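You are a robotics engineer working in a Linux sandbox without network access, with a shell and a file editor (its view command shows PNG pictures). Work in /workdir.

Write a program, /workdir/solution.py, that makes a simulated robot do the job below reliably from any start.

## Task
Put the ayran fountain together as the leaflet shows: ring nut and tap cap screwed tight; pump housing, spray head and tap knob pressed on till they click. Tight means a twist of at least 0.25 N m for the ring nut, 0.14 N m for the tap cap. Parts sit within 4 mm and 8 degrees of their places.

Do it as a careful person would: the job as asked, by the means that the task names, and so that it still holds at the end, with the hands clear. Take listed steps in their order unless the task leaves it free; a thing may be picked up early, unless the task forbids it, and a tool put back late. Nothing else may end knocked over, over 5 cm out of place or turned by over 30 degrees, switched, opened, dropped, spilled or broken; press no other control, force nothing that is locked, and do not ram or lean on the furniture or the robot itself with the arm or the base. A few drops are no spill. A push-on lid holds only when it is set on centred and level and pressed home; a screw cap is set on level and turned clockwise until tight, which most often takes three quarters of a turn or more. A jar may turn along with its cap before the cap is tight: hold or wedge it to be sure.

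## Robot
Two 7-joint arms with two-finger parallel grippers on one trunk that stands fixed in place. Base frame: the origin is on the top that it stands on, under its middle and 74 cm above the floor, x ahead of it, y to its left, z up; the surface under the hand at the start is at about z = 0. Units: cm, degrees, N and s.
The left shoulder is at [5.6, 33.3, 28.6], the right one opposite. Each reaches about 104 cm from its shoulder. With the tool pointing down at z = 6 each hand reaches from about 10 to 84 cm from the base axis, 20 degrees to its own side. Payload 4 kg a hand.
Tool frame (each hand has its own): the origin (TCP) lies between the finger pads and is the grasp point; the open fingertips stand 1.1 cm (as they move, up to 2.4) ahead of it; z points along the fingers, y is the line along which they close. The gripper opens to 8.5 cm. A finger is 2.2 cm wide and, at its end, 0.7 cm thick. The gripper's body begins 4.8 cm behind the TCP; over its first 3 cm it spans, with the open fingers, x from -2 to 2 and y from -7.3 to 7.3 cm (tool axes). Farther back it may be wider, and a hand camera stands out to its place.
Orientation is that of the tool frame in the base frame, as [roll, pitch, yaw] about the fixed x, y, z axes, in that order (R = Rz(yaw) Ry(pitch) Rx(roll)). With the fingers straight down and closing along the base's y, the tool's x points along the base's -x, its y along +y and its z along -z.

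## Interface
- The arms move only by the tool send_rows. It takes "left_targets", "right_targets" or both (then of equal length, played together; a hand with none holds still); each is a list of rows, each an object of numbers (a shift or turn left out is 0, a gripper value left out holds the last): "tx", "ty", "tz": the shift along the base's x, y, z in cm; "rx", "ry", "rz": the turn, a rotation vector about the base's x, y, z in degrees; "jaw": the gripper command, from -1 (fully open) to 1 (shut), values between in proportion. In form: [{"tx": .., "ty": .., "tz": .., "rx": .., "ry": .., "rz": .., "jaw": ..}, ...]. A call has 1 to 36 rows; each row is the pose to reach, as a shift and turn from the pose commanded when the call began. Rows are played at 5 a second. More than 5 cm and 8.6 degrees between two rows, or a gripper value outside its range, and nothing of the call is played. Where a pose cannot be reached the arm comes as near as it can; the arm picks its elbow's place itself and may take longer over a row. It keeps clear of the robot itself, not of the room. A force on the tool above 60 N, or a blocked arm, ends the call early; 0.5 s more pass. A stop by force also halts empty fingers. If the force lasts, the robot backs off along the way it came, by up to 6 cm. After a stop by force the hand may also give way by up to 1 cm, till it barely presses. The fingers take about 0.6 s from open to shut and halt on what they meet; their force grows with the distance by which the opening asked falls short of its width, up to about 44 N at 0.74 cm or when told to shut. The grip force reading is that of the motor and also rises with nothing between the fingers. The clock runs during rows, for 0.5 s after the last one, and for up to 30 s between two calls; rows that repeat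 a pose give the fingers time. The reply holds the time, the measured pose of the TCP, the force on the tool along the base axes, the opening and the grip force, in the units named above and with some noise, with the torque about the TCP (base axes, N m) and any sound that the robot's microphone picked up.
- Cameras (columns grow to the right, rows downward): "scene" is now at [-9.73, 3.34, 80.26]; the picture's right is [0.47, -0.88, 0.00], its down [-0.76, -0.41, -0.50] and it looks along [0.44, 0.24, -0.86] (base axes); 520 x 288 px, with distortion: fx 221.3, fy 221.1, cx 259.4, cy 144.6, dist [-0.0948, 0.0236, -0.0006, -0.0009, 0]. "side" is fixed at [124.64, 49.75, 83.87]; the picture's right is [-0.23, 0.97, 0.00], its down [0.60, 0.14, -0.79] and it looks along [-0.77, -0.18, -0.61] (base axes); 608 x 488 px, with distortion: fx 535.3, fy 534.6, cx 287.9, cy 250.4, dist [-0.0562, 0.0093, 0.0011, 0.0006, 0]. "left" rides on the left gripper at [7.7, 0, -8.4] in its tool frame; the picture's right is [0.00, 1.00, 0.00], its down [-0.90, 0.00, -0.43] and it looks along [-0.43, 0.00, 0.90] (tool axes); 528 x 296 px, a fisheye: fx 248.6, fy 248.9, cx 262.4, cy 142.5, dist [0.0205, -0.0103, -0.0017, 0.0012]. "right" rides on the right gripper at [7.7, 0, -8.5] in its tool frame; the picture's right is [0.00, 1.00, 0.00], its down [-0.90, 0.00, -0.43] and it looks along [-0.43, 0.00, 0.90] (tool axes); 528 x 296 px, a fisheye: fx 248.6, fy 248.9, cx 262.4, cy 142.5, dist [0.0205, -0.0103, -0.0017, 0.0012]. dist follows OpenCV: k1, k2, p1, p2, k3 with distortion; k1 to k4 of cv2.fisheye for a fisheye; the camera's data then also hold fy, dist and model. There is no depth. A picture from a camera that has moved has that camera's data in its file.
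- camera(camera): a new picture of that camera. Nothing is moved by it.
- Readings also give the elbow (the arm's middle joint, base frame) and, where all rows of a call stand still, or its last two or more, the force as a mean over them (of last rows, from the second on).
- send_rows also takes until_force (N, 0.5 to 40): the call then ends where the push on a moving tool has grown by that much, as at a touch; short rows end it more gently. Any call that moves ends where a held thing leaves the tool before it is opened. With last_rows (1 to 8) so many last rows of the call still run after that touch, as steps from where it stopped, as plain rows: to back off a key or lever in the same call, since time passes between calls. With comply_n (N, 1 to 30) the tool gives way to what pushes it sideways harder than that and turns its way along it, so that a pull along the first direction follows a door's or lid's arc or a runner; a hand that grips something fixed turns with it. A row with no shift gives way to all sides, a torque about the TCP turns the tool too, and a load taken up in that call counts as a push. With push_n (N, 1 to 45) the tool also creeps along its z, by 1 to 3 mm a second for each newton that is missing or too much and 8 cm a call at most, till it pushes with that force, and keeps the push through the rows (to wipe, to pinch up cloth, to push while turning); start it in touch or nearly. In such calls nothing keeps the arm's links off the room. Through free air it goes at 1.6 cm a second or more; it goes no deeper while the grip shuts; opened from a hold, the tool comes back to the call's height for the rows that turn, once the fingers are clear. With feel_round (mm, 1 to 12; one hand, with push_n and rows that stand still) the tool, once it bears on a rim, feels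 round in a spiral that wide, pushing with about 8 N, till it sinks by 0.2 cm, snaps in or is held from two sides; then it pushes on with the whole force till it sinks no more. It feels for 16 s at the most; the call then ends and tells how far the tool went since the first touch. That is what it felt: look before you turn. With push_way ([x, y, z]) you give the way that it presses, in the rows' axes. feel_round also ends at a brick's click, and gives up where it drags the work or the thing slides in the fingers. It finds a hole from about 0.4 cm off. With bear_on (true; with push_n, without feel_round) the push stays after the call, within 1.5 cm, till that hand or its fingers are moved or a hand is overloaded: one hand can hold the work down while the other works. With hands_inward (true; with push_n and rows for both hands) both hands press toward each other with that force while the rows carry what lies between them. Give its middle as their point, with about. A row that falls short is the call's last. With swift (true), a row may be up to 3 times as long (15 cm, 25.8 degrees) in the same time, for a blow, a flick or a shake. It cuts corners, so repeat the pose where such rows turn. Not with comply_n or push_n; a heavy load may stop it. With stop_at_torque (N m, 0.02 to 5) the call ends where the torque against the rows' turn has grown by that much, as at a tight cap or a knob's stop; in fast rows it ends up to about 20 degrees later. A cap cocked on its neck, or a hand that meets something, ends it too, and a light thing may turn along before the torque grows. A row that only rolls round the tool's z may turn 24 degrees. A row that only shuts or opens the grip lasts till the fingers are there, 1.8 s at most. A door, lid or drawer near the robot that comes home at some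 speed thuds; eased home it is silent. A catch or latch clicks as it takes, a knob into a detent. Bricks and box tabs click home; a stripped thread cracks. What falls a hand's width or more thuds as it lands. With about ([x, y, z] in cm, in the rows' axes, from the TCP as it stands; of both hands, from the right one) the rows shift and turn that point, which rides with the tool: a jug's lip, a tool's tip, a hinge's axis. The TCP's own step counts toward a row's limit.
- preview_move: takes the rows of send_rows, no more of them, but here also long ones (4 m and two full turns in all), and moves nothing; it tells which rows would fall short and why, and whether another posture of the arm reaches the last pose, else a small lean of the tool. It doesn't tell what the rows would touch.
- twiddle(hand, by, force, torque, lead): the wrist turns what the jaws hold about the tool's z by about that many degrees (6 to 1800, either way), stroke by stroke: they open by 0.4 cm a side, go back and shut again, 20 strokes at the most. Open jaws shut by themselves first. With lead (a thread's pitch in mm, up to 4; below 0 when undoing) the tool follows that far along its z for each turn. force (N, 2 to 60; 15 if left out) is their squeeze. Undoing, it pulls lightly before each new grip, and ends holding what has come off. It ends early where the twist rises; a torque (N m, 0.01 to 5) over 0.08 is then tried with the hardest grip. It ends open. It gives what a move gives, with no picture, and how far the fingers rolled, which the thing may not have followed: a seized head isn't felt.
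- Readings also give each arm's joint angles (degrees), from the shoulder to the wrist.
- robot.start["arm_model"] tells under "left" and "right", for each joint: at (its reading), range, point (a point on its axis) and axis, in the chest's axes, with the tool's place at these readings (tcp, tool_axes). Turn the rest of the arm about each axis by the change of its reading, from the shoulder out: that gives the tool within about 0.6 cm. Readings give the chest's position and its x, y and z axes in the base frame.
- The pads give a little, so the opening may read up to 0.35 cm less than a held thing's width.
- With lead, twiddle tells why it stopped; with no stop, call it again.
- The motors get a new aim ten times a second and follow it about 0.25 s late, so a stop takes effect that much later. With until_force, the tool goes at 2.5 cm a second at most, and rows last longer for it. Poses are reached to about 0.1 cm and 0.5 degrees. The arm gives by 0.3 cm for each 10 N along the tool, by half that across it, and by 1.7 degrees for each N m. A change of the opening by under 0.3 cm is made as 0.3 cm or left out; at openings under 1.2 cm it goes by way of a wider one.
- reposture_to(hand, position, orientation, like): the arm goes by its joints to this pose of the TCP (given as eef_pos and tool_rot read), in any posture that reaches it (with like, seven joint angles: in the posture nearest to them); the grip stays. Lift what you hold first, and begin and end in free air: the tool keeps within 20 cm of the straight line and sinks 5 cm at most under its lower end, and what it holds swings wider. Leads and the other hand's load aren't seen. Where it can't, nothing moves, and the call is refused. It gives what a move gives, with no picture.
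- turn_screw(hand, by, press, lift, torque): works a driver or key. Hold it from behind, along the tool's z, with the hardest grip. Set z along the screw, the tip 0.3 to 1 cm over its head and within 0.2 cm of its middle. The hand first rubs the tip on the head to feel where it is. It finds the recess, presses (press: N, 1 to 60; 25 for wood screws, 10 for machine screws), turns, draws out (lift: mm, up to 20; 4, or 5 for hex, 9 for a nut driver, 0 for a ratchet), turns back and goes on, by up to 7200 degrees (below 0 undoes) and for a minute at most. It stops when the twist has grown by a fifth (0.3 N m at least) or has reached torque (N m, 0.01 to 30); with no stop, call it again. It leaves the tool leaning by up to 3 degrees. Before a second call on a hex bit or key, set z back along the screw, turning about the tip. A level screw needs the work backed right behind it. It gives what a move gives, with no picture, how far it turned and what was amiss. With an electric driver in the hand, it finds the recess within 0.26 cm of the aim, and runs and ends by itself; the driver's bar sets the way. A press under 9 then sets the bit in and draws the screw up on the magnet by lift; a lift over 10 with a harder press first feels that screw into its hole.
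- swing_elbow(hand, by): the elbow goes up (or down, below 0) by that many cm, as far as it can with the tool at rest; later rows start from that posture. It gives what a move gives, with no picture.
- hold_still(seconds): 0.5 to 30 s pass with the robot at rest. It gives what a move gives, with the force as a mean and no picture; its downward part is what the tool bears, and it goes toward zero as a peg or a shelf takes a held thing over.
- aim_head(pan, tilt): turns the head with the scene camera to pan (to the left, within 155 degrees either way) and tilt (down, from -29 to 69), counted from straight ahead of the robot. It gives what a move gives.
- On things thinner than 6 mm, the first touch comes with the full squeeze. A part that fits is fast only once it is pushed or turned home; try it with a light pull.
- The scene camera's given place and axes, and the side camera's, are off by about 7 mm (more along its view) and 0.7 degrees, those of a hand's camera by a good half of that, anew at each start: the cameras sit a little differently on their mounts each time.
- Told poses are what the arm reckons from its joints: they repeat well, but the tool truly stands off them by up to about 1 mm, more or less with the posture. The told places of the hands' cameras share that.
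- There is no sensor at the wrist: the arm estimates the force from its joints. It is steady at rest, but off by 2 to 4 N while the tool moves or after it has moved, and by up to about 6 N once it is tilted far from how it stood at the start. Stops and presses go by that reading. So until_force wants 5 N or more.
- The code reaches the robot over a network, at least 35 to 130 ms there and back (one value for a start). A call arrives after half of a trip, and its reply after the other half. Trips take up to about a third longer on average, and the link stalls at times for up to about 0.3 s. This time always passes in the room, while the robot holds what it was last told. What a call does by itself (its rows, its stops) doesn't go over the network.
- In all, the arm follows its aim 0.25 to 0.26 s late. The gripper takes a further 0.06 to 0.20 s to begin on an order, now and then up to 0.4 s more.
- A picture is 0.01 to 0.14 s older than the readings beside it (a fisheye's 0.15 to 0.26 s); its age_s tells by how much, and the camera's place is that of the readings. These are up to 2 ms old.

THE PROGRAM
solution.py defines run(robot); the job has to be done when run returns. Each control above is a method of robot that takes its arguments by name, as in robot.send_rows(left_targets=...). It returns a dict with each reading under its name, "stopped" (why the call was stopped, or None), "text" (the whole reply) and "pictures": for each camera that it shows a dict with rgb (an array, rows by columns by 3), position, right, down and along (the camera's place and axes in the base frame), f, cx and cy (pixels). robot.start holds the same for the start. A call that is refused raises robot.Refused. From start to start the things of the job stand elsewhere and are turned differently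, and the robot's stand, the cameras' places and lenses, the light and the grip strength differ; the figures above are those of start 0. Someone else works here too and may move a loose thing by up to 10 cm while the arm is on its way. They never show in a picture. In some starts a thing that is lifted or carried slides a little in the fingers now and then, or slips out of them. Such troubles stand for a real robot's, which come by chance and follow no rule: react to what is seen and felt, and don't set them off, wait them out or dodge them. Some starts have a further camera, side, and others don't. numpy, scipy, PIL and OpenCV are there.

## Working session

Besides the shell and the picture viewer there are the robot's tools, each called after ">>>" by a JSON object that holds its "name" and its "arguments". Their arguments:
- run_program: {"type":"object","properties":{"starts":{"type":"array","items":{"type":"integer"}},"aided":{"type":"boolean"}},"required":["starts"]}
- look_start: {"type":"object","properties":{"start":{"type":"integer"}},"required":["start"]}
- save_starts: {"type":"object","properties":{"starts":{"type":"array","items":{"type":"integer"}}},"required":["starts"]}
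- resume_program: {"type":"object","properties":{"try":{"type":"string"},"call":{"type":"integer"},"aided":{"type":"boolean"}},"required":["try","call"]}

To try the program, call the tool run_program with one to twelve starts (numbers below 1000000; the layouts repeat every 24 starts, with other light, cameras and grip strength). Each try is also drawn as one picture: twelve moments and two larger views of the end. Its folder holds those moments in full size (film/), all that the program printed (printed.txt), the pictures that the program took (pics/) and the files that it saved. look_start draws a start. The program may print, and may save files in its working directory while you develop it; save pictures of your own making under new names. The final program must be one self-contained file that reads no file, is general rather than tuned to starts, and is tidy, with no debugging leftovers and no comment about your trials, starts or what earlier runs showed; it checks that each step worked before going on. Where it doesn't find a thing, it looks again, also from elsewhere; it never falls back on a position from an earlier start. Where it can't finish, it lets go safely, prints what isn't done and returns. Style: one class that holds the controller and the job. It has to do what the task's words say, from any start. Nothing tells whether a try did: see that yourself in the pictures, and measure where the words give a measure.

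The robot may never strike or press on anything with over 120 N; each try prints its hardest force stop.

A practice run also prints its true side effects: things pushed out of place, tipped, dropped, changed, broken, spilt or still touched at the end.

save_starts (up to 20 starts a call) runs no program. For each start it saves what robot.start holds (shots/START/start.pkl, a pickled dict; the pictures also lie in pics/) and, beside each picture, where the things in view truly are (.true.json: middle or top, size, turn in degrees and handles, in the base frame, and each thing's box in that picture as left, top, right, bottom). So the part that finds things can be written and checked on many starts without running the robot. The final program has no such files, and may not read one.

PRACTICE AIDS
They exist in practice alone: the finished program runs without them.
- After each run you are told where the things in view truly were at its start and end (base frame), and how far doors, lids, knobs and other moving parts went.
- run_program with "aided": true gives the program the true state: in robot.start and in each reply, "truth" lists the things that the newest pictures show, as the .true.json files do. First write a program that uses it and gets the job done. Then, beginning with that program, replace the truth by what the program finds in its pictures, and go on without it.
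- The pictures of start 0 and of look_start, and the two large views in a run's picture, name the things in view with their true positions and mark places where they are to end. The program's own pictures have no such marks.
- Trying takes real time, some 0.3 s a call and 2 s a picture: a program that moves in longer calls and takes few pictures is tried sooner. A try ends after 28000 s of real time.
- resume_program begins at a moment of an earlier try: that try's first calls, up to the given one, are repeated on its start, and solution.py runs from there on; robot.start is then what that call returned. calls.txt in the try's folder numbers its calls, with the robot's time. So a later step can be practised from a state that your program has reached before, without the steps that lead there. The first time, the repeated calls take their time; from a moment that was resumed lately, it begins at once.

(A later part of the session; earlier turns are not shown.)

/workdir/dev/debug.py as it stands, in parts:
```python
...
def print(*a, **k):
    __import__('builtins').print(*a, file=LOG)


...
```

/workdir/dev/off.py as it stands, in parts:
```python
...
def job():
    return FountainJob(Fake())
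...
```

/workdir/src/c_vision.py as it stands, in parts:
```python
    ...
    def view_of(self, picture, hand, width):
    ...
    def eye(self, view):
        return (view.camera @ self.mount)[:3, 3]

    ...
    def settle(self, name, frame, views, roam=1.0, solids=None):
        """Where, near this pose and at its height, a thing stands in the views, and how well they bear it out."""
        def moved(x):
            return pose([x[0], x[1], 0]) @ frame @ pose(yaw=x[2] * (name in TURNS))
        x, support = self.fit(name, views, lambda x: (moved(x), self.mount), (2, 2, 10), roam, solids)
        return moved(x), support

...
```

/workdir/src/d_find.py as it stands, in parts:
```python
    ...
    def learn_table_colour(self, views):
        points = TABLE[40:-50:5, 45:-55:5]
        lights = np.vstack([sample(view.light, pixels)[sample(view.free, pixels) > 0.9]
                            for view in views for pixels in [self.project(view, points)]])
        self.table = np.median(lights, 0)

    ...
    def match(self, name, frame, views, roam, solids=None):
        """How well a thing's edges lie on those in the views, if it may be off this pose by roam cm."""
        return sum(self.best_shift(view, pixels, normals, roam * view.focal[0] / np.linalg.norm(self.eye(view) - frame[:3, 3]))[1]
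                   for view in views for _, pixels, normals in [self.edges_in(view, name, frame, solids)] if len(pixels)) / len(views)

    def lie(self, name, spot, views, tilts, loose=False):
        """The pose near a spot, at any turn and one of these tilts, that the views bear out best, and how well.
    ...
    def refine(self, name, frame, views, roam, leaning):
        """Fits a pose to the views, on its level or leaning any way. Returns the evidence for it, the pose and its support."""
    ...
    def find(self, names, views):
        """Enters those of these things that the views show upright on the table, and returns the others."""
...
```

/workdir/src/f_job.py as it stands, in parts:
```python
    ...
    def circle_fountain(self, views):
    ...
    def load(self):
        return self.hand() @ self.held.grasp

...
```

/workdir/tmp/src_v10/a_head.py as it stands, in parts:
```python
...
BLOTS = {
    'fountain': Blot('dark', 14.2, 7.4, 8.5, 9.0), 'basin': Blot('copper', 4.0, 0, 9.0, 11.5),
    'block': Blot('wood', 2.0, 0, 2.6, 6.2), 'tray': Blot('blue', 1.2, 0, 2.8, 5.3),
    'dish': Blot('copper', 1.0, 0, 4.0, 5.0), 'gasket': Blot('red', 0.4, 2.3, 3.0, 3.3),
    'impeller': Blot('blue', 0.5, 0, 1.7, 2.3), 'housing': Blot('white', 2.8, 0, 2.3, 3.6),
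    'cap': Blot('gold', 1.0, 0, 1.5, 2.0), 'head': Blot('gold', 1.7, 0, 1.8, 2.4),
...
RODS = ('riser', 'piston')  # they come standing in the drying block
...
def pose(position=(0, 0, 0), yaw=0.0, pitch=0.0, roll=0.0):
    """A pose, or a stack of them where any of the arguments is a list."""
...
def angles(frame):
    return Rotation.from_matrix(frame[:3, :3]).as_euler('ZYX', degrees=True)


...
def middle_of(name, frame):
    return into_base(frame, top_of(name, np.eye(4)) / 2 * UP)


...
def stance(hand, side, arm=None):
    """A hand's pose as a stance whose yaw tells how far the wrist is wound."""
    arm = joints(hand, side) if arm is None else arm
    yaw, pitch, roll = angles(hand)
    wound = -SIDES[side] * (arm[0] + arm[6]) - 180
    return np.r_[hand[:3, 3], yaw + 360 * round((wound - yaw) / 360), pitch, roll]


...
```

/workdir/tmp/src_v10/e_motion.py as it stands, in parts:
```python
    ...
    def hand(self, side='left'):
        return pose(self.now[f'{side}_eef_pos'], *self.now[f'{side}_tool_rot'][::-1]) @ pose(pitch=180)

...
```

View /workdir/runs/063_start368/film.png

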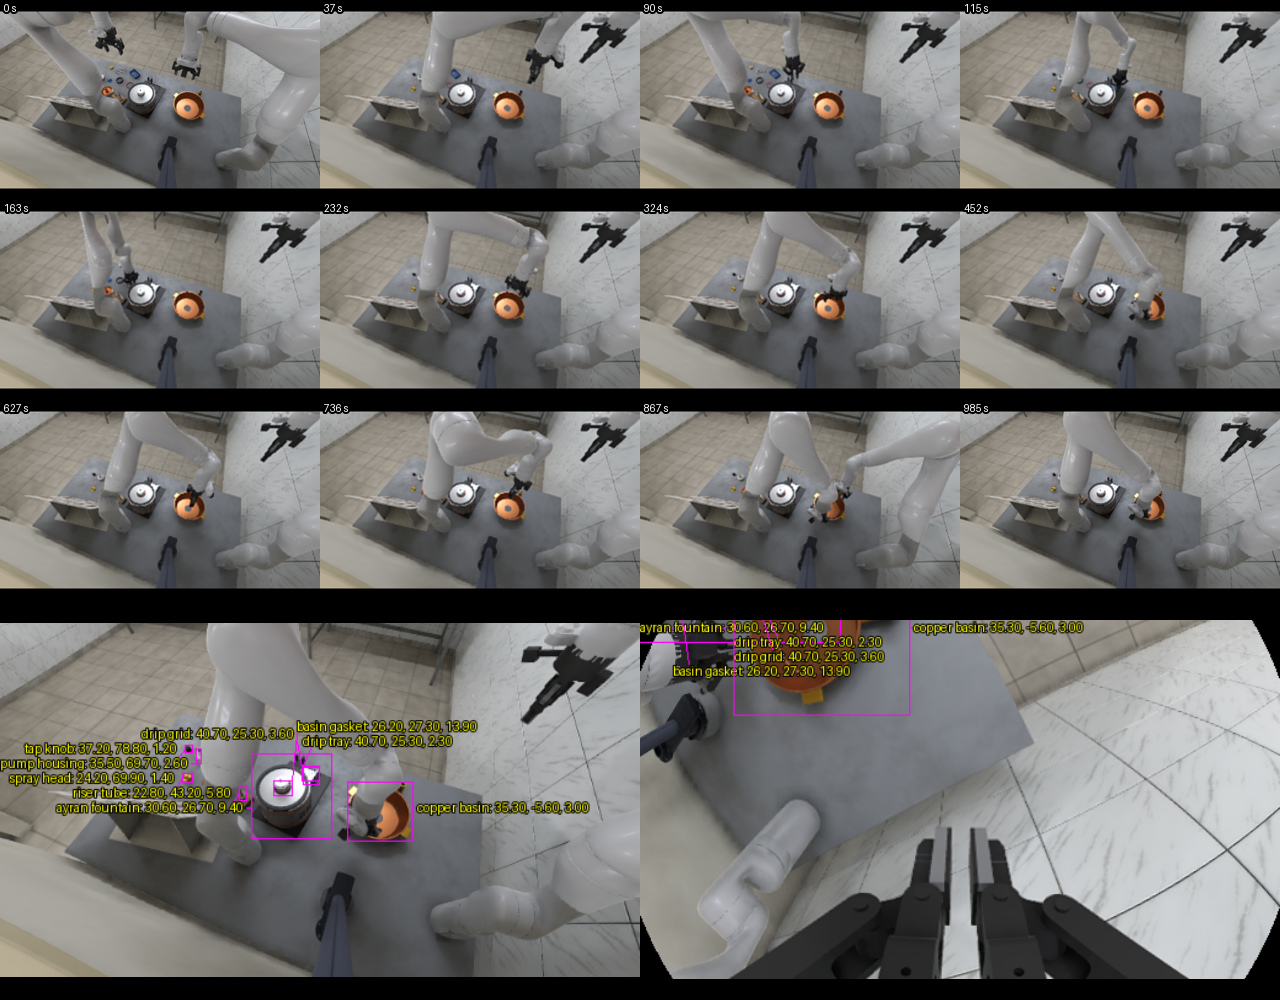

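```bash
cd /workdir && ls runs/063_start368/pics | grep png | tr '\n' ' ' | cut -c1-3000; echo; awk '$4=="camera"{n++; printf "%d:%s@%s ", n,$1,$2}' runs/063_start368/calls.txt; echo; cat runs/063_start368/pics/$(ls runs/063_start368/pics | grep json | tail -1) | head -40; cat dev/debug.py | head -90
```

```text
000_left.png 000_right.png 000_scene.png 000_side.png 009_left.png 011_left.png 016_left.png 021_left.png 028_left.png 030_left.png 035_left.png 040_left.png 045_left.png 047_left.png 050_left.png 052_left.png 055_left.png 057_left.png 062_left.png 067_left.png 076_left.png 084_left.png 088_left.png 093_left.png 102_left.png 111_left.png 114_left.png 119_left.png 126_left.png 143_left.png 145_left.png 150_left.png 155_left.png 158_left.png 166_left.png 173_left.png 189_left.png 191_left.png 197_left.png 198_left.png 203_left.png 206_left.png 211_left.png 213_left.png 218_left.png 230_left.png 240_left.png 242_left.png 248_left.png 249_left.png 254_left.png 256_left.png 262_left.png 264_left.png 268_left.png 280_left.png 290_left.png 292_left.png 298_left.png 299_left.png 304_left.png 306_left.png 311_left.png 314_left.png 318_left.png 330_left.png 339_left.png 342_left.png 347_left.png 348_left.png 353_left.png 355_left.png 361_left.png 363_left.png 367_left.png 379_left.png 388_left.png 390_left.png 396_left.png 397_left.png 402_left.png 404_left.png 409_left.png 411_left.png 416_left.png 427_left.png 437_left.png 439_left.png 444_left.png 445_left.png 450_left.png 452_left.png 458_left.png 460_left.png 464_left.png 476_left.png 485_left.png 487_left.png 492_left.png 493_left.png 499_left.png 501_left.png 506_left.png 508_left.png 512_left.png 524_left.png 

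1:7@14.1 2:9@16.6 3:13@22.3 4:17@28.5 5:22@38.2 6:24@40.6 7:28@46.1 8:32@51.9 9:36@62.5 10:38@64.1 11:40@67.6 12:42@69.6 13:44@73.1 14:46@74.7 15:50@93.8 16:54@97.9 17:61@107.9 18:68@120.6 19:71@126.4 20:75@130.6 21:83@142.2 22:90@154.4 23:93@158.9 24:97@163.1 25:103@173.9 26:117@207.1 27:119@211.2 28:123@218.8 29:128@228.7 30:130@232.2 31:137@247.3 32:143@261.3 33:157@296.0 34:159@299.7 35:164@309.3 36:165@311.1 37:170@321.0 38:172@323.8 39:177@332.6 40:179@338.3 41:183@345.4 42:194@371.1 43:203@394.4 44:205@398.1 45:210@407.6 46:211@409.3 47:216@419.2 48:218@421.9 49:223@430.7 50:225@436.5 51:229@443.5 52:240@469.1 53:249@491.5 54:251@495.1 55:256@504.6 56:257@507.0 57:262@516.9 58:264@519.6 59:269@528.4 60:271@535.5 61:275@542.6 62:286@568.3 63:295@591.1 64:297@594.7 65:302@604.0 66:303@605.6 67:308@615.7 68:310@618.4 69:315@627.0 70:317@633.3 71:321@640.4 72:332@666.8 73:341@689.1 74:343@692.9 75:348@702.4 76:349@705.0 77:354@715.0 78:356@717.8 79:361@726.5 80:363@732.7 81:367@739.8 82:378@766.0 83:387@788.4 84:389@792.2 85:394@801.7 86:395@804.9 87:400@814.8 88:402@817.6 89:407@826.4 90:409@834.7 91:413@841.8 92:424@867.8 93:433@890.6 94:435@894.5 95:440@904.0 96:441@907.0 97:446@917.1 98:448@919.9 99:453@928.6 100:455@937.0 101:459@944.1 102:470@969.9 
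{"position": [14.92, 3.53, 14.09], "right": [0.4179, 0.9085, -0.0004], "down": [0.819, -0.3765, 0.433], "along": [0.3932, -0.1812, -0.9014], "f": 248.6, "cx": 262.4, "cy": 142.5, "fy": 248.9, "dist": [0.0205, -0.0103, -0.0017, 0.0012], "model": "fisheye", "age_s": 0.234}

import pickle, time, traceback
np.set_printoptions(suppress=True, linewidth=200)
NAMES = {'fountain': 'ayran fountain', 'tray': 'drip tray', 'grid': 'drip grid', 'gasket': 'basin gasket', 'basin': 'copper basin', 'impeller': 'impeller', 'riser': 'riser tube', 'dish': 'froth dish', 'piston': 'tap piston', 'nut': 'ring nut', 'housing': 'pump housing', 'head': 'spray head', 'cap': 'tap cap', 'knob': 'tap knob', 'block': 'drying block'}


LOG = open('log.txt', 'w', buffering=1)


def print(*a, **k):
    __import__('builtins').print(*a, file=LOG)


class Debug(FountainJob):
    def __init__(self, robot):
        super().__init__(robot)
        self.truth, self.count, self.calls, self.stage, self.inhand = {}, 0, 0, 'survey', None
        self.learn(robot.start)

    def learn(self, r):
        t = r.get('truth')
        for x in (t['things'] if isinstance(t, dict) else t or []):
            old = self.truth.get(x['name'])
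            short = [k for k, v in NAMES.items() if v == x['name']]
            if old and short and np.linalg.norm(np.subtract(old['centre'], x['centre'])) > 0.4 and short[0] != self.stage:
                print(f'[{self.calls}] MOVED', x['name'], old['centre'], x['centre'], x['tilt'])
            self.truth[x['name']] = x

    def true(self, n):
        t = self.truth.get(NAMES[n])
        if t is None: return None
        f = t['yaw'] - 90
        return np.array([*t['centre'][:2], t['foot_top_z'][0]]) - heading(f) * {'fountain': 4.5, 'basin': 2.7}.get(n, 0), t['yaw'] - 90, t['tilt']

    def err(self, n, F):
        t = self.true(n)
        if t is None: return ''
        if tilt_of(F) > 10: return f"lying {tilt_of(F):.0f}/{t[2]} off {(middle_of(n, F) - t[0])[:2].round(2)}"
        return f"err {(F[:3, 3] - t[0]).round(2)}" + (f" yaw {(angles(F)[0] - t[1] + 90) % 180 - 90:.1f}" if n in TURNS else '') + (f' tilt {t[2]}' if t[2] else '')

    def call(self, control, **a):
        self.calls += 1
        r = getattr(self.robot, control)(**a)
        self.learn(r)
        if (r['stopped'] and 'as much as was asked' not in r['stopped']) or r.get('heard'):
            print(f'[{self.calls}] {control} stopped:', r['stopped'], '| heard', r.get('heard'))
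        for l in r['text'].split('\n'):
            if 'reach' in l or 'short' in l: print(f'[{self.calls}]   >', l)
        robot, self.robot = self.robot, SimpleNamespace(**{control: lambda **k: r})
        try: return super().call(control, **a)
        finally: self.robot = robot

    def view_of(self, picture, hand, width):
        self.count += 1
        p = dict(picture); p.update(tcp=self.now['left_eef_pos'], rpy=self.now['left_tool_rot'], width=width, q=self.now['left_joint angles'],
                                    truth=dict(self.truth), mount=self.mount, things=dict(self.things), held=self.held and (self.held.name, self.held.grasp, self.held.origin), placed=list(self.placed), table=self.table, homes=self.homes)
        pickle.dump(p, open(f'p{self.count:03d}_{self.stage}.pkl', 'wb'))
        v = super().view_of(picture, hand, width); v.number = self.count
        return v

    def fit_part(self, name):
        if name in getattr(self, 'skip', ()): return
        self.stage = name
        print(f'[{self.calls}] ==== {name} t={self.now["clock"]}')
        return super().fit_part(name)

    def say(self, words):
        self.look()
        print(f'[{self.calls}] SAY', words, '| widths', self.now['left_width'], self.now['right_width'], 'hand', self.here().round(1), 'true', self.true(self.stage) if self.stage in NAMES else '')

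    def find(self, names, views):
        r = super().find(names, views)
        for n in names:
            print(f'[{self.calls}] found', n, *((self.things[n][:2, 3].round(1), self.err(n, self.things[n])) if n in self.things else ('NOT',)))
        return r

    def note(self, what, *w):
        head = f'[{self.calls}] {what}'
        if what == 'calibrated': print(head, round(w[0], 2), self.err('fountain', self.things['fountain']), self.mount[:3, 3].round(2), angles(self.mount).round(2))
        elif what == 'sighted': print(head, w[0], f'p{self.count} sup {w[2]:.2f} shift', w[3], self.err(w[0], w[1]))
        elif what in ('gripped', 'lifted', 'hover'):
            t = self.true(w[0])
            self.look(); t = self.true(w[0])
            belief = self.held.grasp[:3, 3].round(2) if self.held else ''
            print(head, w[0], f'p{self.count} w {self.now["left_width"]} stance', self.here().round(1), 'belief', belief, *(('true', into_frame(self.hand(), t[0]).round(2), 'tilt', t[2]) if t else ()),
                  *(('to seat', (t[0] - w[1][:3, 3]).round(2), 'to axis', (t[0] - self.true('fountain')[0])[:2].round(2)) if t and what == 'hover' else ()), 'F', self.now['left_contact_force'])
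        elif what == 'inspected':
            t = self.truth.get(NAMES[w[0]]); print(head, w[0], f'p{self.count} support {w[2]:.2f} tilt {tilt_of(w[1]):.0f} at', (w[1][:3, 3] if tilt_of(w[1]) < 1 else middle_of(w[0], w[1]) * [1, 1, 0]).round(2), *(('true', t['centre'], t['tilt']) if t else ()))
        elif what == 'set': print(head, w[0], round(w[1], 2), 'true', self.true(w[0]))
```

```bash
cd /workdir && python - <<'E'
import cv2, numpy as np, json
ims=[]
for n in (143,145,150,155,158,166,173,189,213,218,230,240,268,280,512,524):
    im=cv2.imread(f'runs/063_start368/pics/{n:03d}_left.png'); j=json.load(open(f'runs/063_start368/pics/{n:03d}_left.json'))
    im=cv2.resize(im,(400,224)); cv2.putText(im,f"{n} {j['position']}",(3,12),0,0.42,(0,255,255),1); ims.append(im)
cv2.imwrite('tmp/m.png',np.vstack([np.hstack(ims[i:i+4]) for i in range(0,16,4)]))
E
```

```text
(no output)
```

View /workdir/tmp/m.png

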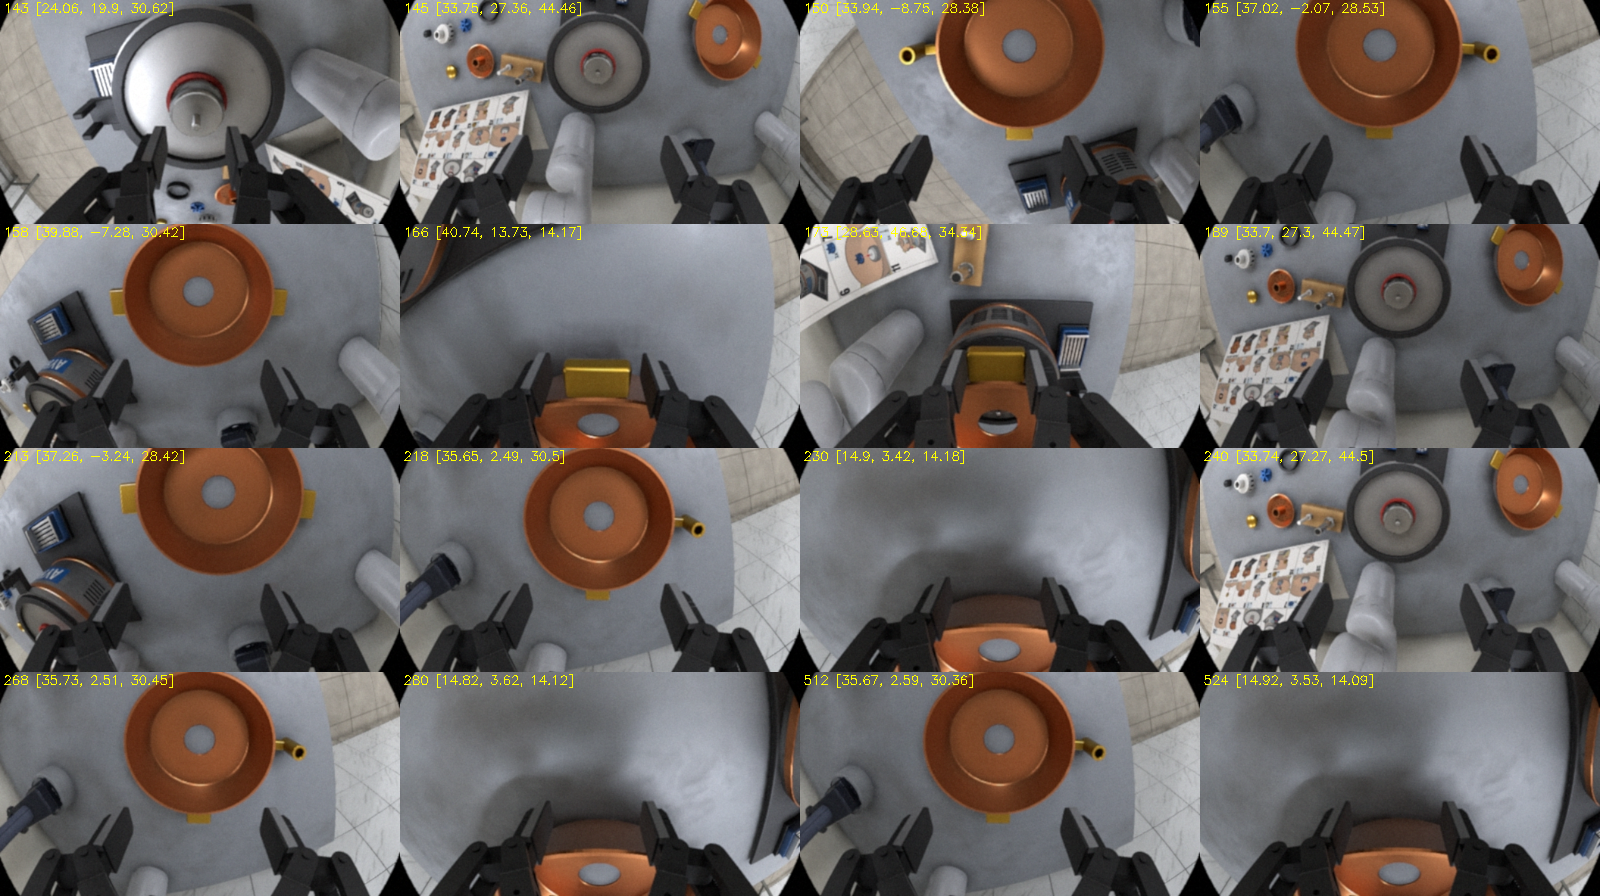

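```bash
cd /workdir && cat >> dev/off.py <<'E'
import json
def pics(j, run, numbers=None, width=8.5):
    p0 = pickle.load(open(sorted(glob.glob('/workdir/runs/062_start344/p0*.pkl'))[0], 'rb'))
    C = np.eye(4); C[:3] = np.transpose([p0[k] for k in ('right', 'down', 'along', 'position')])
    rel = np.linalg.inv(C) @ pose(p0['tcp'], *p0['rpy'][::-1]) @ pose(pitch=180)
    o = []
    for f in sorted(glob.glob(f'/workdir/runs/{run}/pics/*_left.json'), key=lambda f: int(f.split('/')[-1].split('_')[0])):
        n = int(f.split('/')[-1].split('_')[0])
        if n == 0 or (numbers is not None and n not in numbers): continue
        p = json.load(open(f)); p['rgb'] = cv2.imread(f[:-4] + 'png')[..., ::-1].copy()
        C = np.eye(4); C[:3] = np.transpose([p[k] for k in ('right', 'down', 'along', 'position')])
        H = C @ rel; H[:3, :3] = Rotation.from_matrix(H[:3, :3]).as_matrix()
        v = j.view_of(p, H, width); v.rgb = p['rgb']; v.name = f'p{n}'; v.n = n; o.append(v)
    return o
def surveyed(run):
    j = job(); V = pics(j, run, range(70))
    high = [v for v in V if abs(v.hand[2, 3] - 36) < 0.5][:8]; close = [v for v in V[len(high):len(high) + 6] if 24 < v.hand[2, 3] < 34]
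    feeds = iter([close]); j.tour = lambda hands: next(feeds)
    j.learn_table_colour(high); j.find(['fountain'], high); j.circle_fountain(high)
    j.find([n for n in BLOTS if n not in RODS and n != 'fountain'], high)
    j.homes = np.array([f[:3, 3] for n, f in j.things.items() if n not in RODS]); j.hindmost = j.homes[:, 0].min()
    return j, high
E
cat > tmp/b368.py <<'E'
import sys; sys.path.insert(0,'/workdir/dev')
from off import *
j,high=surveyed('063_start368')
for n in ('fountain','basin'): print(n,j.things[n][:3,3].round(2),angles(j.things[n]).round(1))
B=j.things['basin']
print('take',[ (f[:2,3].round(2),angles(f)[0].round(1),round(s,2)) for f,s in [j.settle('basin',B,pics(j,'063_start368',(150,155,158)))]])
j.note=lambda *w: print('   ',*w)
for ns in ((191,197),(198,203,206),(203,206),(211,213,218)):
    V=pics(j,'063_start368',ns); print(ns,[stance(v.hand,'left')[:4].round() for v in V])
    yaws=np.arange(0,360,4); m=np.array([j.match('basin',pose(B[:3,3],y),V[:2],1.0) for y in yaws])
    pk=np.flatnonzero(m>=np.maximum(np.roll(m,1),np.roll(m,-1))); pk=pk[np.argsort(-m[pk])[:6]]; print('  peaks',[(int(yaws[k]),round(float(m[k]),3)) for k in pk])
    F,s=j.lie('basin',B[:3,3],V,(0,)); print('  lie',F[:2,3].round(2),angles(F)[0].round(1),round(s,2))
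    print('  ',[(round(e),round(angles(f)[0]),round(float(s),2)) for y in (0,90,180,270) for e,f,s in [j.refine('basin',B@pose(yaw=y),V,1.0,False)]])
E
OMP_NUM_THREADS=1 python tmp/b368.py
```

```text
fountain [26.08 27.26 -0.  ] [-7.3  0.   0. ]
basin [32.85 -4.16  0.  ] [-23.9   0.    0. ]
take [(array([32.88, -4.16]), np.float64(-23.8), np.float64(0.86))]
(191, 197) [array([ 33., -10.,  36., -90.]), array([  33.,    2.,   36., -270.])]
  peaks [(336, 0.636), (328, 0.561), (316, 0.549), (136, 0.547), (144, 0.546), (232, 0.543)]
          lie [(0, 3.0, 0.8, 163), (0, 3.0, 0.69, 111)]
  lie [32.72 -4.54] -24.0 0.8
   [(163, -24, 0.8), (91, 68, 0.62), (116, 156, 0.68), (96, -115, 0.64)]
(198, 203, 206) [array([  33.,    2.,   36., -270.]), array([ 33.,  -4.,  14., -90.]), array([  33.,   -4.,   14., -150.])]
  peaks [(336, 0.631), (316, 0.573), (224, 0.57), (52, 0.513), (128, 0.506), (156, 0.486)]
          lie [(0, 3.0, 0.69, 209), (0, 3.0, 0.66, 192)]
  lie [32.74 -4.56] -43.4 0.69
   [(363, -24, 0.84), (211, 67, 0.69), (253, 156, 0.73), (185, -113, 0.63)]
(203, 206) [array([ 33.,  -4.,  14., -90.]), array([  33.,   -4.,   14., -150.])]
  peaks [(336, 0.618), (64, 0.51), (156, 0.51), (52, 0.506), (316, 0.466), (344, 0.464)]
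          lie [(0, 3.0, 0.69, 184), (0, 3.0, 0.75, 175)]
  lie [32.74 -4.56] -21.8 0.69
   [(293, -24, 0.87), (175, 67, 0.75), (207, 156, 0.78), (132, -113, 0.62)]
(211, 213, 218) [array([  33.,   -5.,   14., -270.]), array([  30.,   -0.,   20., -203.]), array([  33.,   -4.,   22., -113.])]
  peaks [(336, 0.63), (304, 0.541), (292, 0.536), (32, 0.53), (156, 0.487), (236, 0.481)]
          lie [(0, 3.0, 0.84, 376), (0, 3.0, 0.69, 223)]
  lie [32.73 -4.53] -23.8 0.84
   [(376, -24, 0.84), (197, 67, 0.63), (247, 156, 0.67), (196, -113, 0.63)]
```

View /workdir/runs/063_start366/film.png

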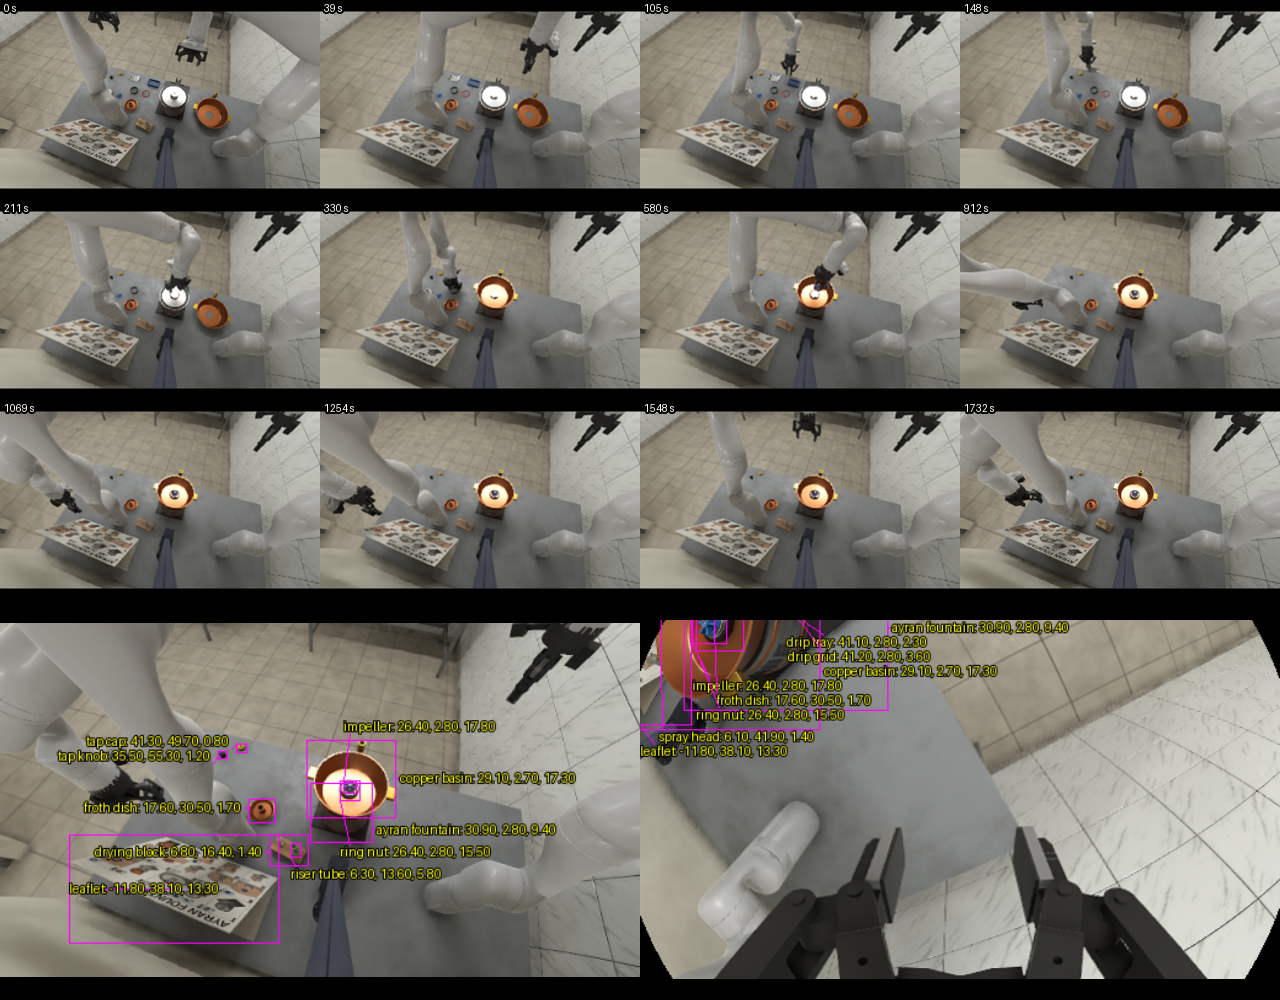

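```bash
cd /workdir && python - <<'E'
import cv2, numpy as np, json, glob
run='063_start366'
calls=[l.split() for l in open(f'runs/{run}/calls.txt') if l[0].isdigit()]
cams=[c for c in calls if c[3]=='camera']
fs=sorted(glob.glob(f'runs/{run}/pics/*_left.png'),key=lambda f:int(f.split('/')[-1].split('_')[0]))[1:]
print(len(cams),len(fs))
sel=[(c,f) for c,f in zip(cams,fs) if 560<float(c[1])<900][:24]
ims=[]
for c,f in sel:
    im=cv2.imread(f); j=json.load(open(f[:-3]+'json'))
    im=cv2.resize(im,(400,224)); cv2.putText(im,f"{f.split('/')[-1][:3]} c{c[0]} {c[1]}s {[round(x) for x in j['position']]}",(3,12),0,0.45,(0,255,255),1); ims.append(im)
while len(ims)%4: ims.append(ims[0]*0)
cv2.imwrite('tmp/m.png',np.vstack([np.hstack(ims[i:i+4]) for i in range(0,len(ims),4)]))
print(' '.join(f'{c[0]}:{c[1]}:{c[3][:3]}' for c in calls if 590<float(c[1])<820))
E
```

```text
216 216
220:591.0:sen 221:593.6:sen 222:595.2:sen 223:598.9:sen 224:600.6:sen 225:601.9:sen 226:602.0:cam 227:607.4:sen 228:610.0:rep 229:611.2:sen 230:611.4:cam 231:612.7:sen 232:614.8:sen 233:616.0:sen 234:616.1:cam 235:619.6:sen 236:621.5:sen 237:623.1:sen 238:625.9:sen 239:627.9:sen 240:630.5:sen 241:633.1:sen 242:635.7:rep 243:636.9:sen 244:637.0:cam 245:640.8:sen 246:640.9:cam 247:644.3:sen 248:647.3:sen 249:649.4:rep 250:650.6:sen 251:650.7:cam 252:651.9:cam 253:655.7:sen 254:658.8:sen 255:658.9:cam 256:662.4:sen 257:662.6:cam 258:666.2:sen 259:666.3:cam 260:680.4:sen 261:682.4:sen 262:684.3:sen 263:686.1:sen 264:688.0:sen 265:689.8:sen 266:691.7:swi 267:693.5:sen 268:696.7:sen 269:698.0:sen 270:700.6:sen 271:702.4:sen 272:704.1:sen 273:706.4:sen 274:709.2:sen 275:710.7:sen 276:713.5:sen 277:716.1:sen 278:718.9:sen 279:720.7:sen 280:722.5:sen 281:726.1:rep 282:727.3:sen 283:727.4:cam 284:731.6:sen 285:734.8:rep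 286:736.0:sen 287:736.2:cam 288:738.0:cam 289:741.1:sen 290:741.2:cam 291:744.9:sen 292:748.3:sen 293:748.5:cam 294:751.2:sen 295:755.0:rep 296:756.2:sen 297:756.3:cam 298:768.7:cam 299:772.6:sen 300:772.7:cam 301:774.7:sen 302:774.9:cam 303:786.4:sen 304:786.5:cam 305:789.1:sen 306:791.2:rep 307:792.4:sen 308:792.5:cam 309:794.9:sen 310:797.1:rep 311:798.4:sen 312:798.5:cam 313:801.3:sen 314:803.8:rep 315:805.0:sen 316:805.1:cam 317:808.5:sen 318:811.6:sen 319:813.9:rep 320:815.1:sen 321:815.2:cam 322:817.7:sen 323:817.8:cam
```

View /workdir/tmp/m.png

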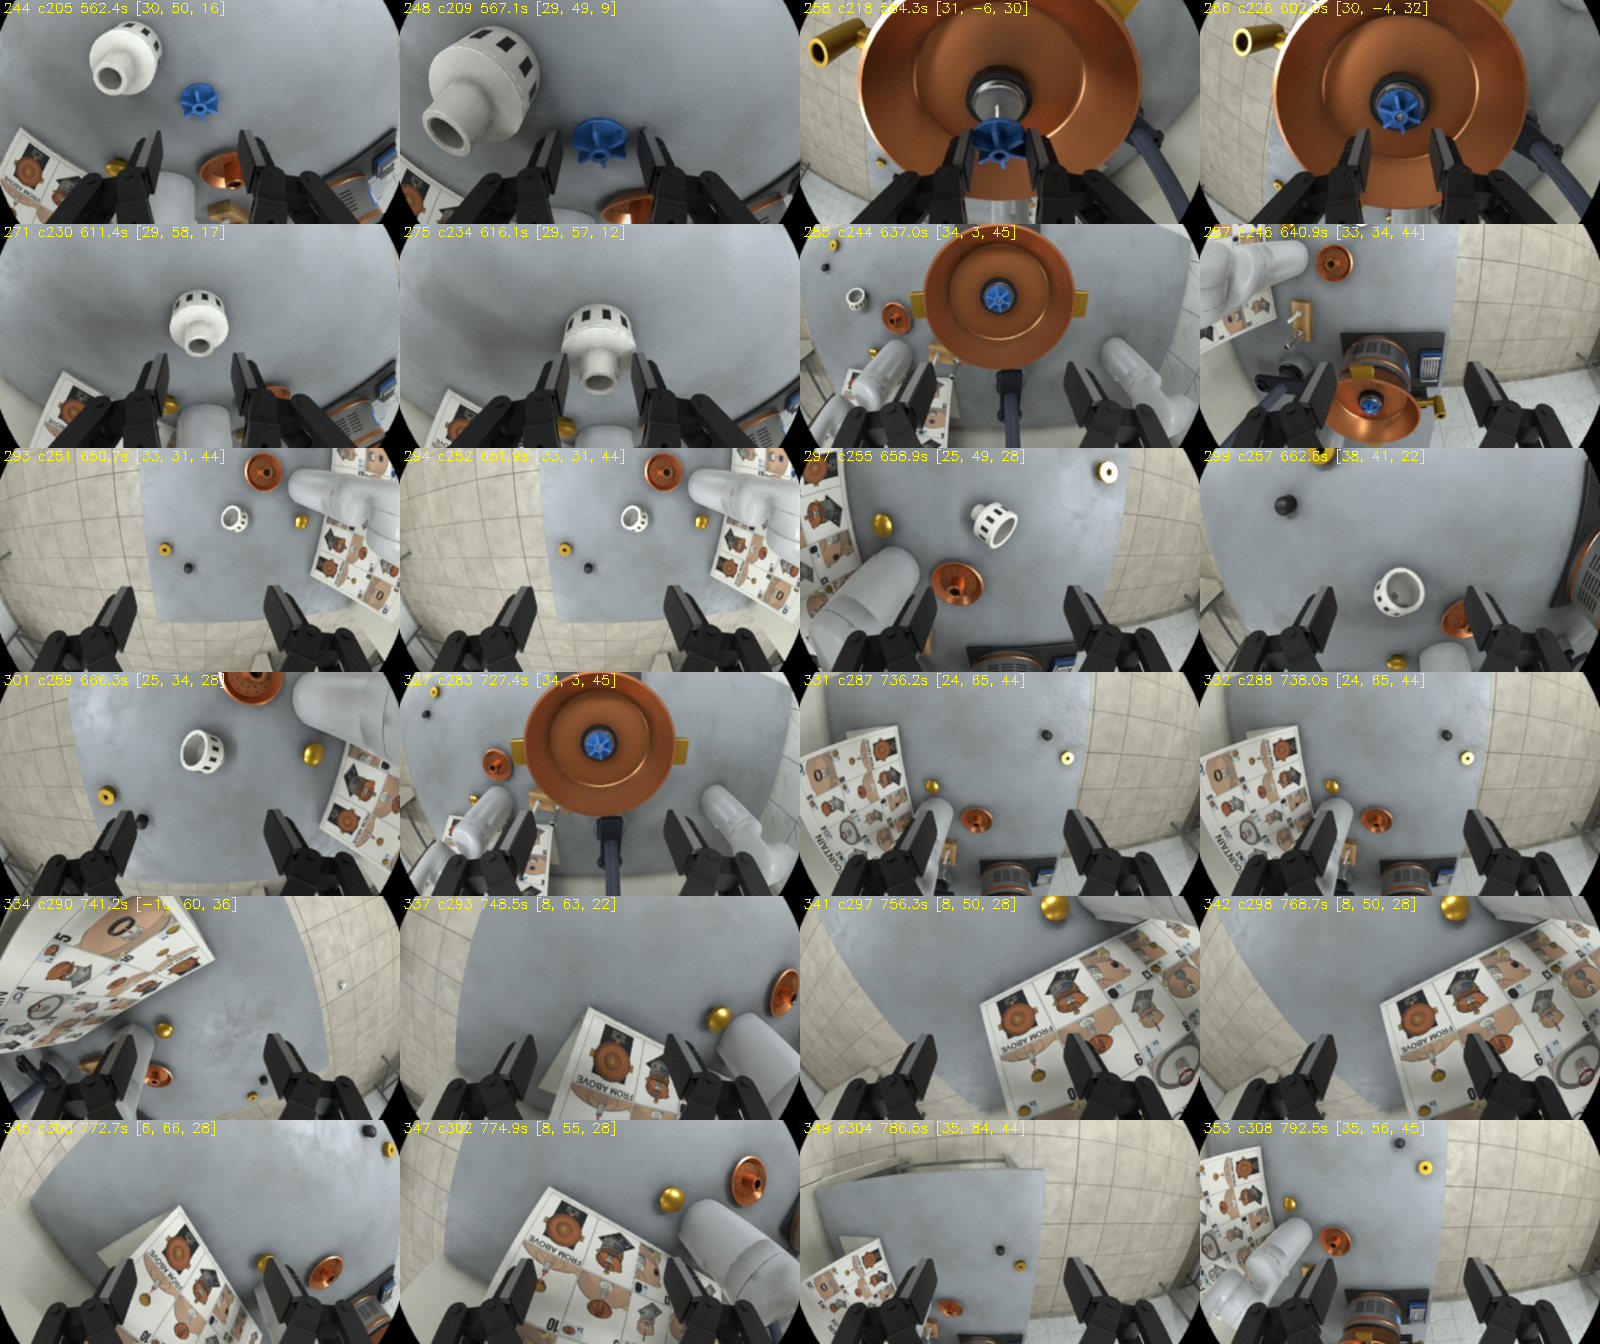

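```bash
cd /workdir && cat > dev/sheet.py <<'E'
import cv2, numpy as np, json, glob, sys
run,t0,t1=sys.argv[1],float(sys.argv[2]),float(sys.argv[3]); zmax=float(sys.argv[4]) if len(sys.argv)>4 else 99; every=int(sys.argv[5]) if len(sys.argv)>5 else 1
calls=[l.split() for l in open(f'/workdir/runs/{run}/calls.txt') if l[0].isdigit()]
cams=[c for c in calls if c[3]=='camera']
fs=sorted(glob.glob(f'/workdir/runs/{run}/pics/*_left.png'),key=lambda f:int(f.split('/')[-1].split('_')[0]))[1:]
sel=[(c,f,json.load(open(f[:-3]+'json'))) for c,f in zip(cams,fs) if t0<float(c[1])<t1]
sel=[s for s in sel if s[2]['position'][2]<zmax][::every][:30]
ims=[]
for c,f,j in sel:
    im=cv2.resize(cv2.imread(f),(320,180),interpolation=cv2.INTER_AREA); cv2.putText(im,f"{f.split('/')[-1].split('_')[0]} c{c[0]} {float(c[1]):.0f}s {[round(x) for x in j['position']]}",(3,12),0,0.45,(0,255,255),1); ims.append(im)
while len(ims)%5: ims.append(ims[0]*0)
cv2.imwrite('/workdir/tmp/m.png',np.vstack([np.hstack(ims[i:i+5]) for i in range(0,len(ims),5)]))
E
python dev/sheet.py 063_start360 90 1450 33 2
```

```text
(no output)
```

View /workdir/tmp/m.png

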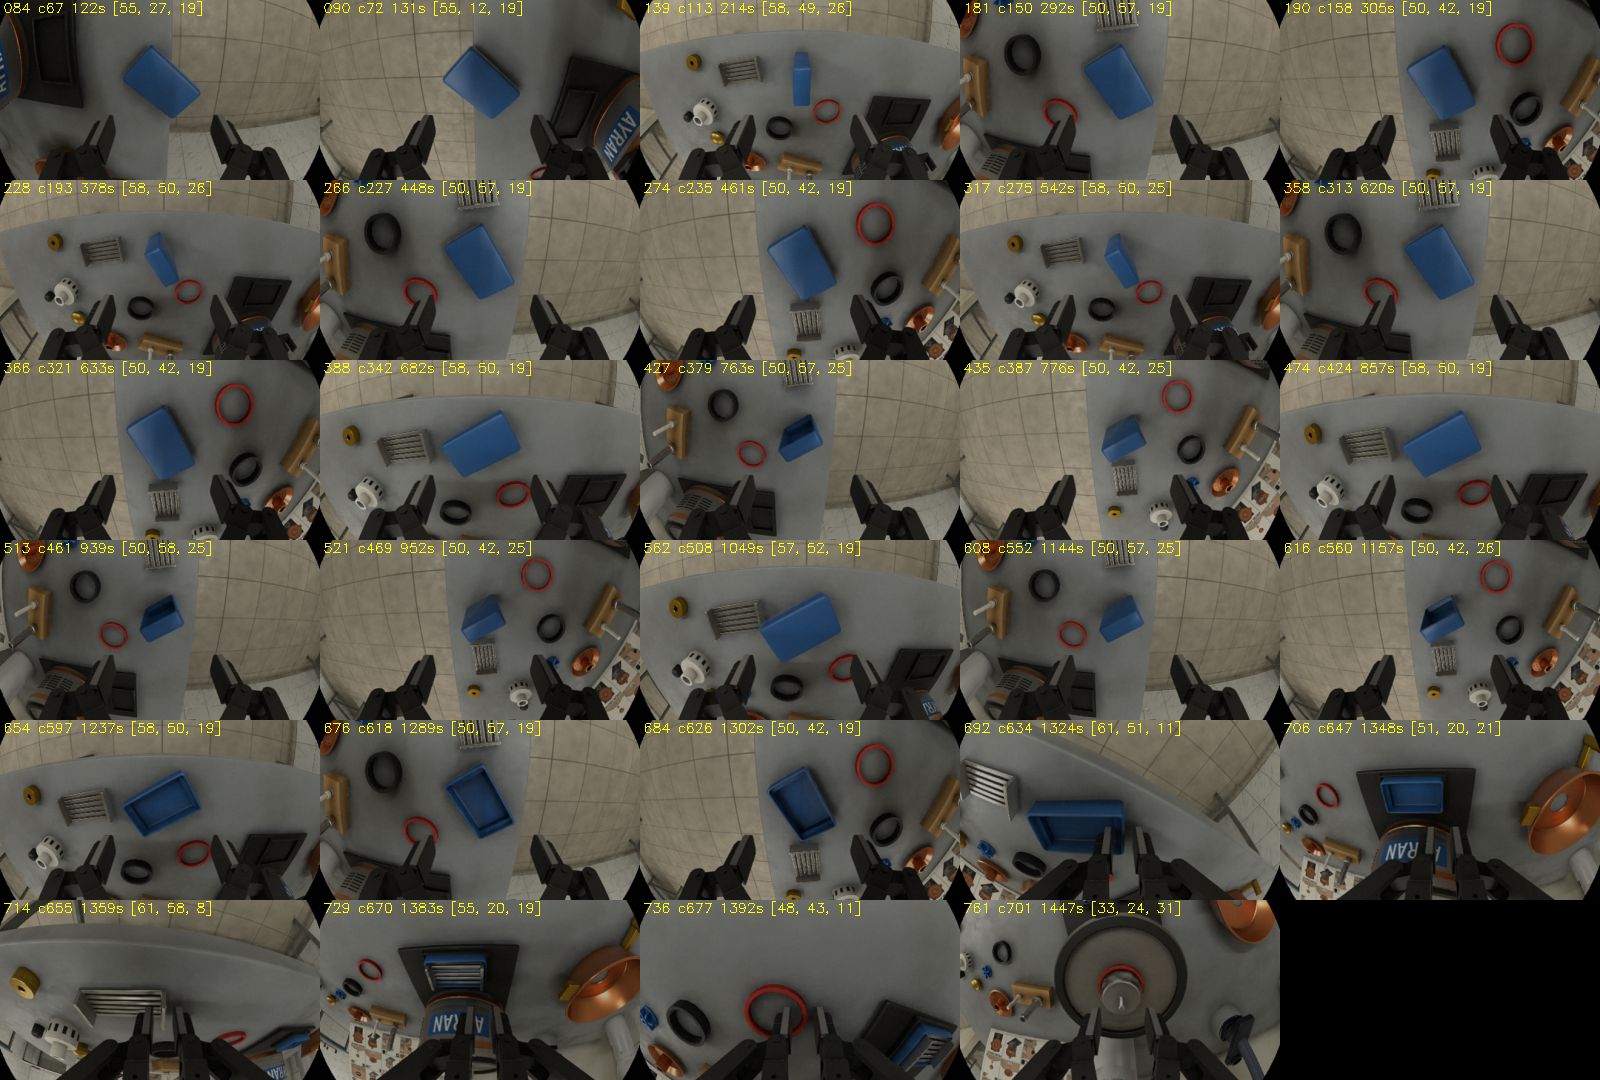

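```bash
cd /workdir && cat > tmp/t360.py <<'E'
import sys; sys.path.insert(0,'/workdir/dev')
from off import *
j,high=surveyed('063_start360')
V=pics(j,'063_start360',range(70,690)); 
groups=[]; 
for a,b,c in zip(V,V[1:],V[2:]):
    if all(v.hand[2,3]<30 for v in (a,b,c)) and (not groups or groups[-1][-1].n<a.n): groups.append((a,b,c))
del j.things['tray']
j.note=lambda *w: print('   ',*w)
for G in groups[int(sys.argv[1])::2]:
    spot=np.array([*np.mean([v.hand[:2,3] for v in G],0),0]); 
    if G[0].hand[2,3]<14: continue
    print([v.n for v in G],spot.round(1),[round(v.hand[2,3]) for v in G])
    F,s=j.lie('tray',spot,list(G),{0,90,180,*range(20,180,20)},True)
    print('  lie',F[:3,3].round(1),'z',F[:3,2].round(2),round(s,2))
    m=middle_of('tray',F)
    for flip in (0,180):
        e,f,s=j.refine('tray',pose(m,flip)@pose(-m)@F,list(G),0.5,False); print('     ',flip,round(e),round(s,2),f[:3,2].round(2))
E
(OMP_NUM_THREADS=1 python tmp/t360.py 0 > tmp/t0.txt &  OMP_NUM_THREADS=1 python tmp/t360.py 1 > tmp/t1.txt; wait); cat tmp/t0.txt tmp/t1.txt
```

```text
[427, 431, 435] [50.4 49.7  0. ] [17, 17, 17]
          lie [(90, 4.5, 0.68, 121), (90, 4.5, 0.64, 113), (90, 4.5, 0.63, 100), (90, 4.5, 0.64, 92)]
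  lie [49.5 50.7  4.5] z [ 0.5  -0.87  0.  ] 0.68
      0 113 0.64 [ 0.5  -0.87  0.  ]
      180 100 0.63 [-0.47  0.88  0.  ]
[513, 517, 521] [50.2 50.   0. ] [17, 17, 17]
          lie [(90, 4.5, 0.69, 125), (90, 4.5, 0.63, 109), (90, 4.5, 0.61, 92), (90, 4.5, 0.62, 85)]
  lie [49.4 50.9  4.5] z [ 0.5  -0.87  0.  ] 0.69
      0 109 0.63 [ 0.5  -0.87  0.  ]
      180 92 0.61 [-0.47  0.88  0.  ]
[608, 612, 616] [50.2 49.7  0. ] [17, 17, 17]
          lie [(90, 4.5, 0.74, 160), (90, 4.5, 0.74, 145), (90, 4.5, 0.74, 145), (90, 4.5, 0.64, 106)]
  lie [49.5 50.7  4.5] z [ 0.5  -0.87  0.  ] 0.74
      0 160 0.74 [ 0.5  -0.87  0.  ]
      180 106 0.64 [-0.48  0.88  0.  ]
[134, 139, 143] [50.2 49.4  0. ] [17, 17, 17]
          lie [(90, 4.5, 0.62, 76), (90, 4.5, 0.63, 76), (90, 4.5, 0.64, 75), (90, 4.5, 0.64, 75)]
  lie [49.9 48.4  4.5] z [0.01 1.   0.  ] 0.62
      0 76 0.62 [0.01 1.   0.  ]
      180 76 0.63 [ 0. -1.  0.]
[226, 228, 232] [50.3 49.7  0. ] [17, 17, 17]
          lie [(90, 4.5, 0.68, 120), (90, 4.5, 0.63, 109), (90, 4.5, 0.62, 98), (90, 4.5, 0.61, 80)]
  lie [49.4 50.6  4.5] z [ 0.5  -0.87  0.  ] 0.68
      0 109 0.63 [ 0.5  -0.87  0.  ]
      180 98 0.62 [-0.47  0.88  0.  ]
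[313, 317, 321] [50.4 50.   0. ] [17, 17, 17]
          lie [(90, 4.5, 0.69, 122), (90, 4.5, 0.64, 111), (90, 4.5, 0.62, 98), (90, 4.5, 0.62, 87)]
  lie [49.3 50.9  4.5] z [ 0.5  -0.87  0.  ] 0.69
      0 110 0.64 [ 0.5  -0.87  0.  ]
      180 98 0.62 [-0.47  0.88  0.  ]
```

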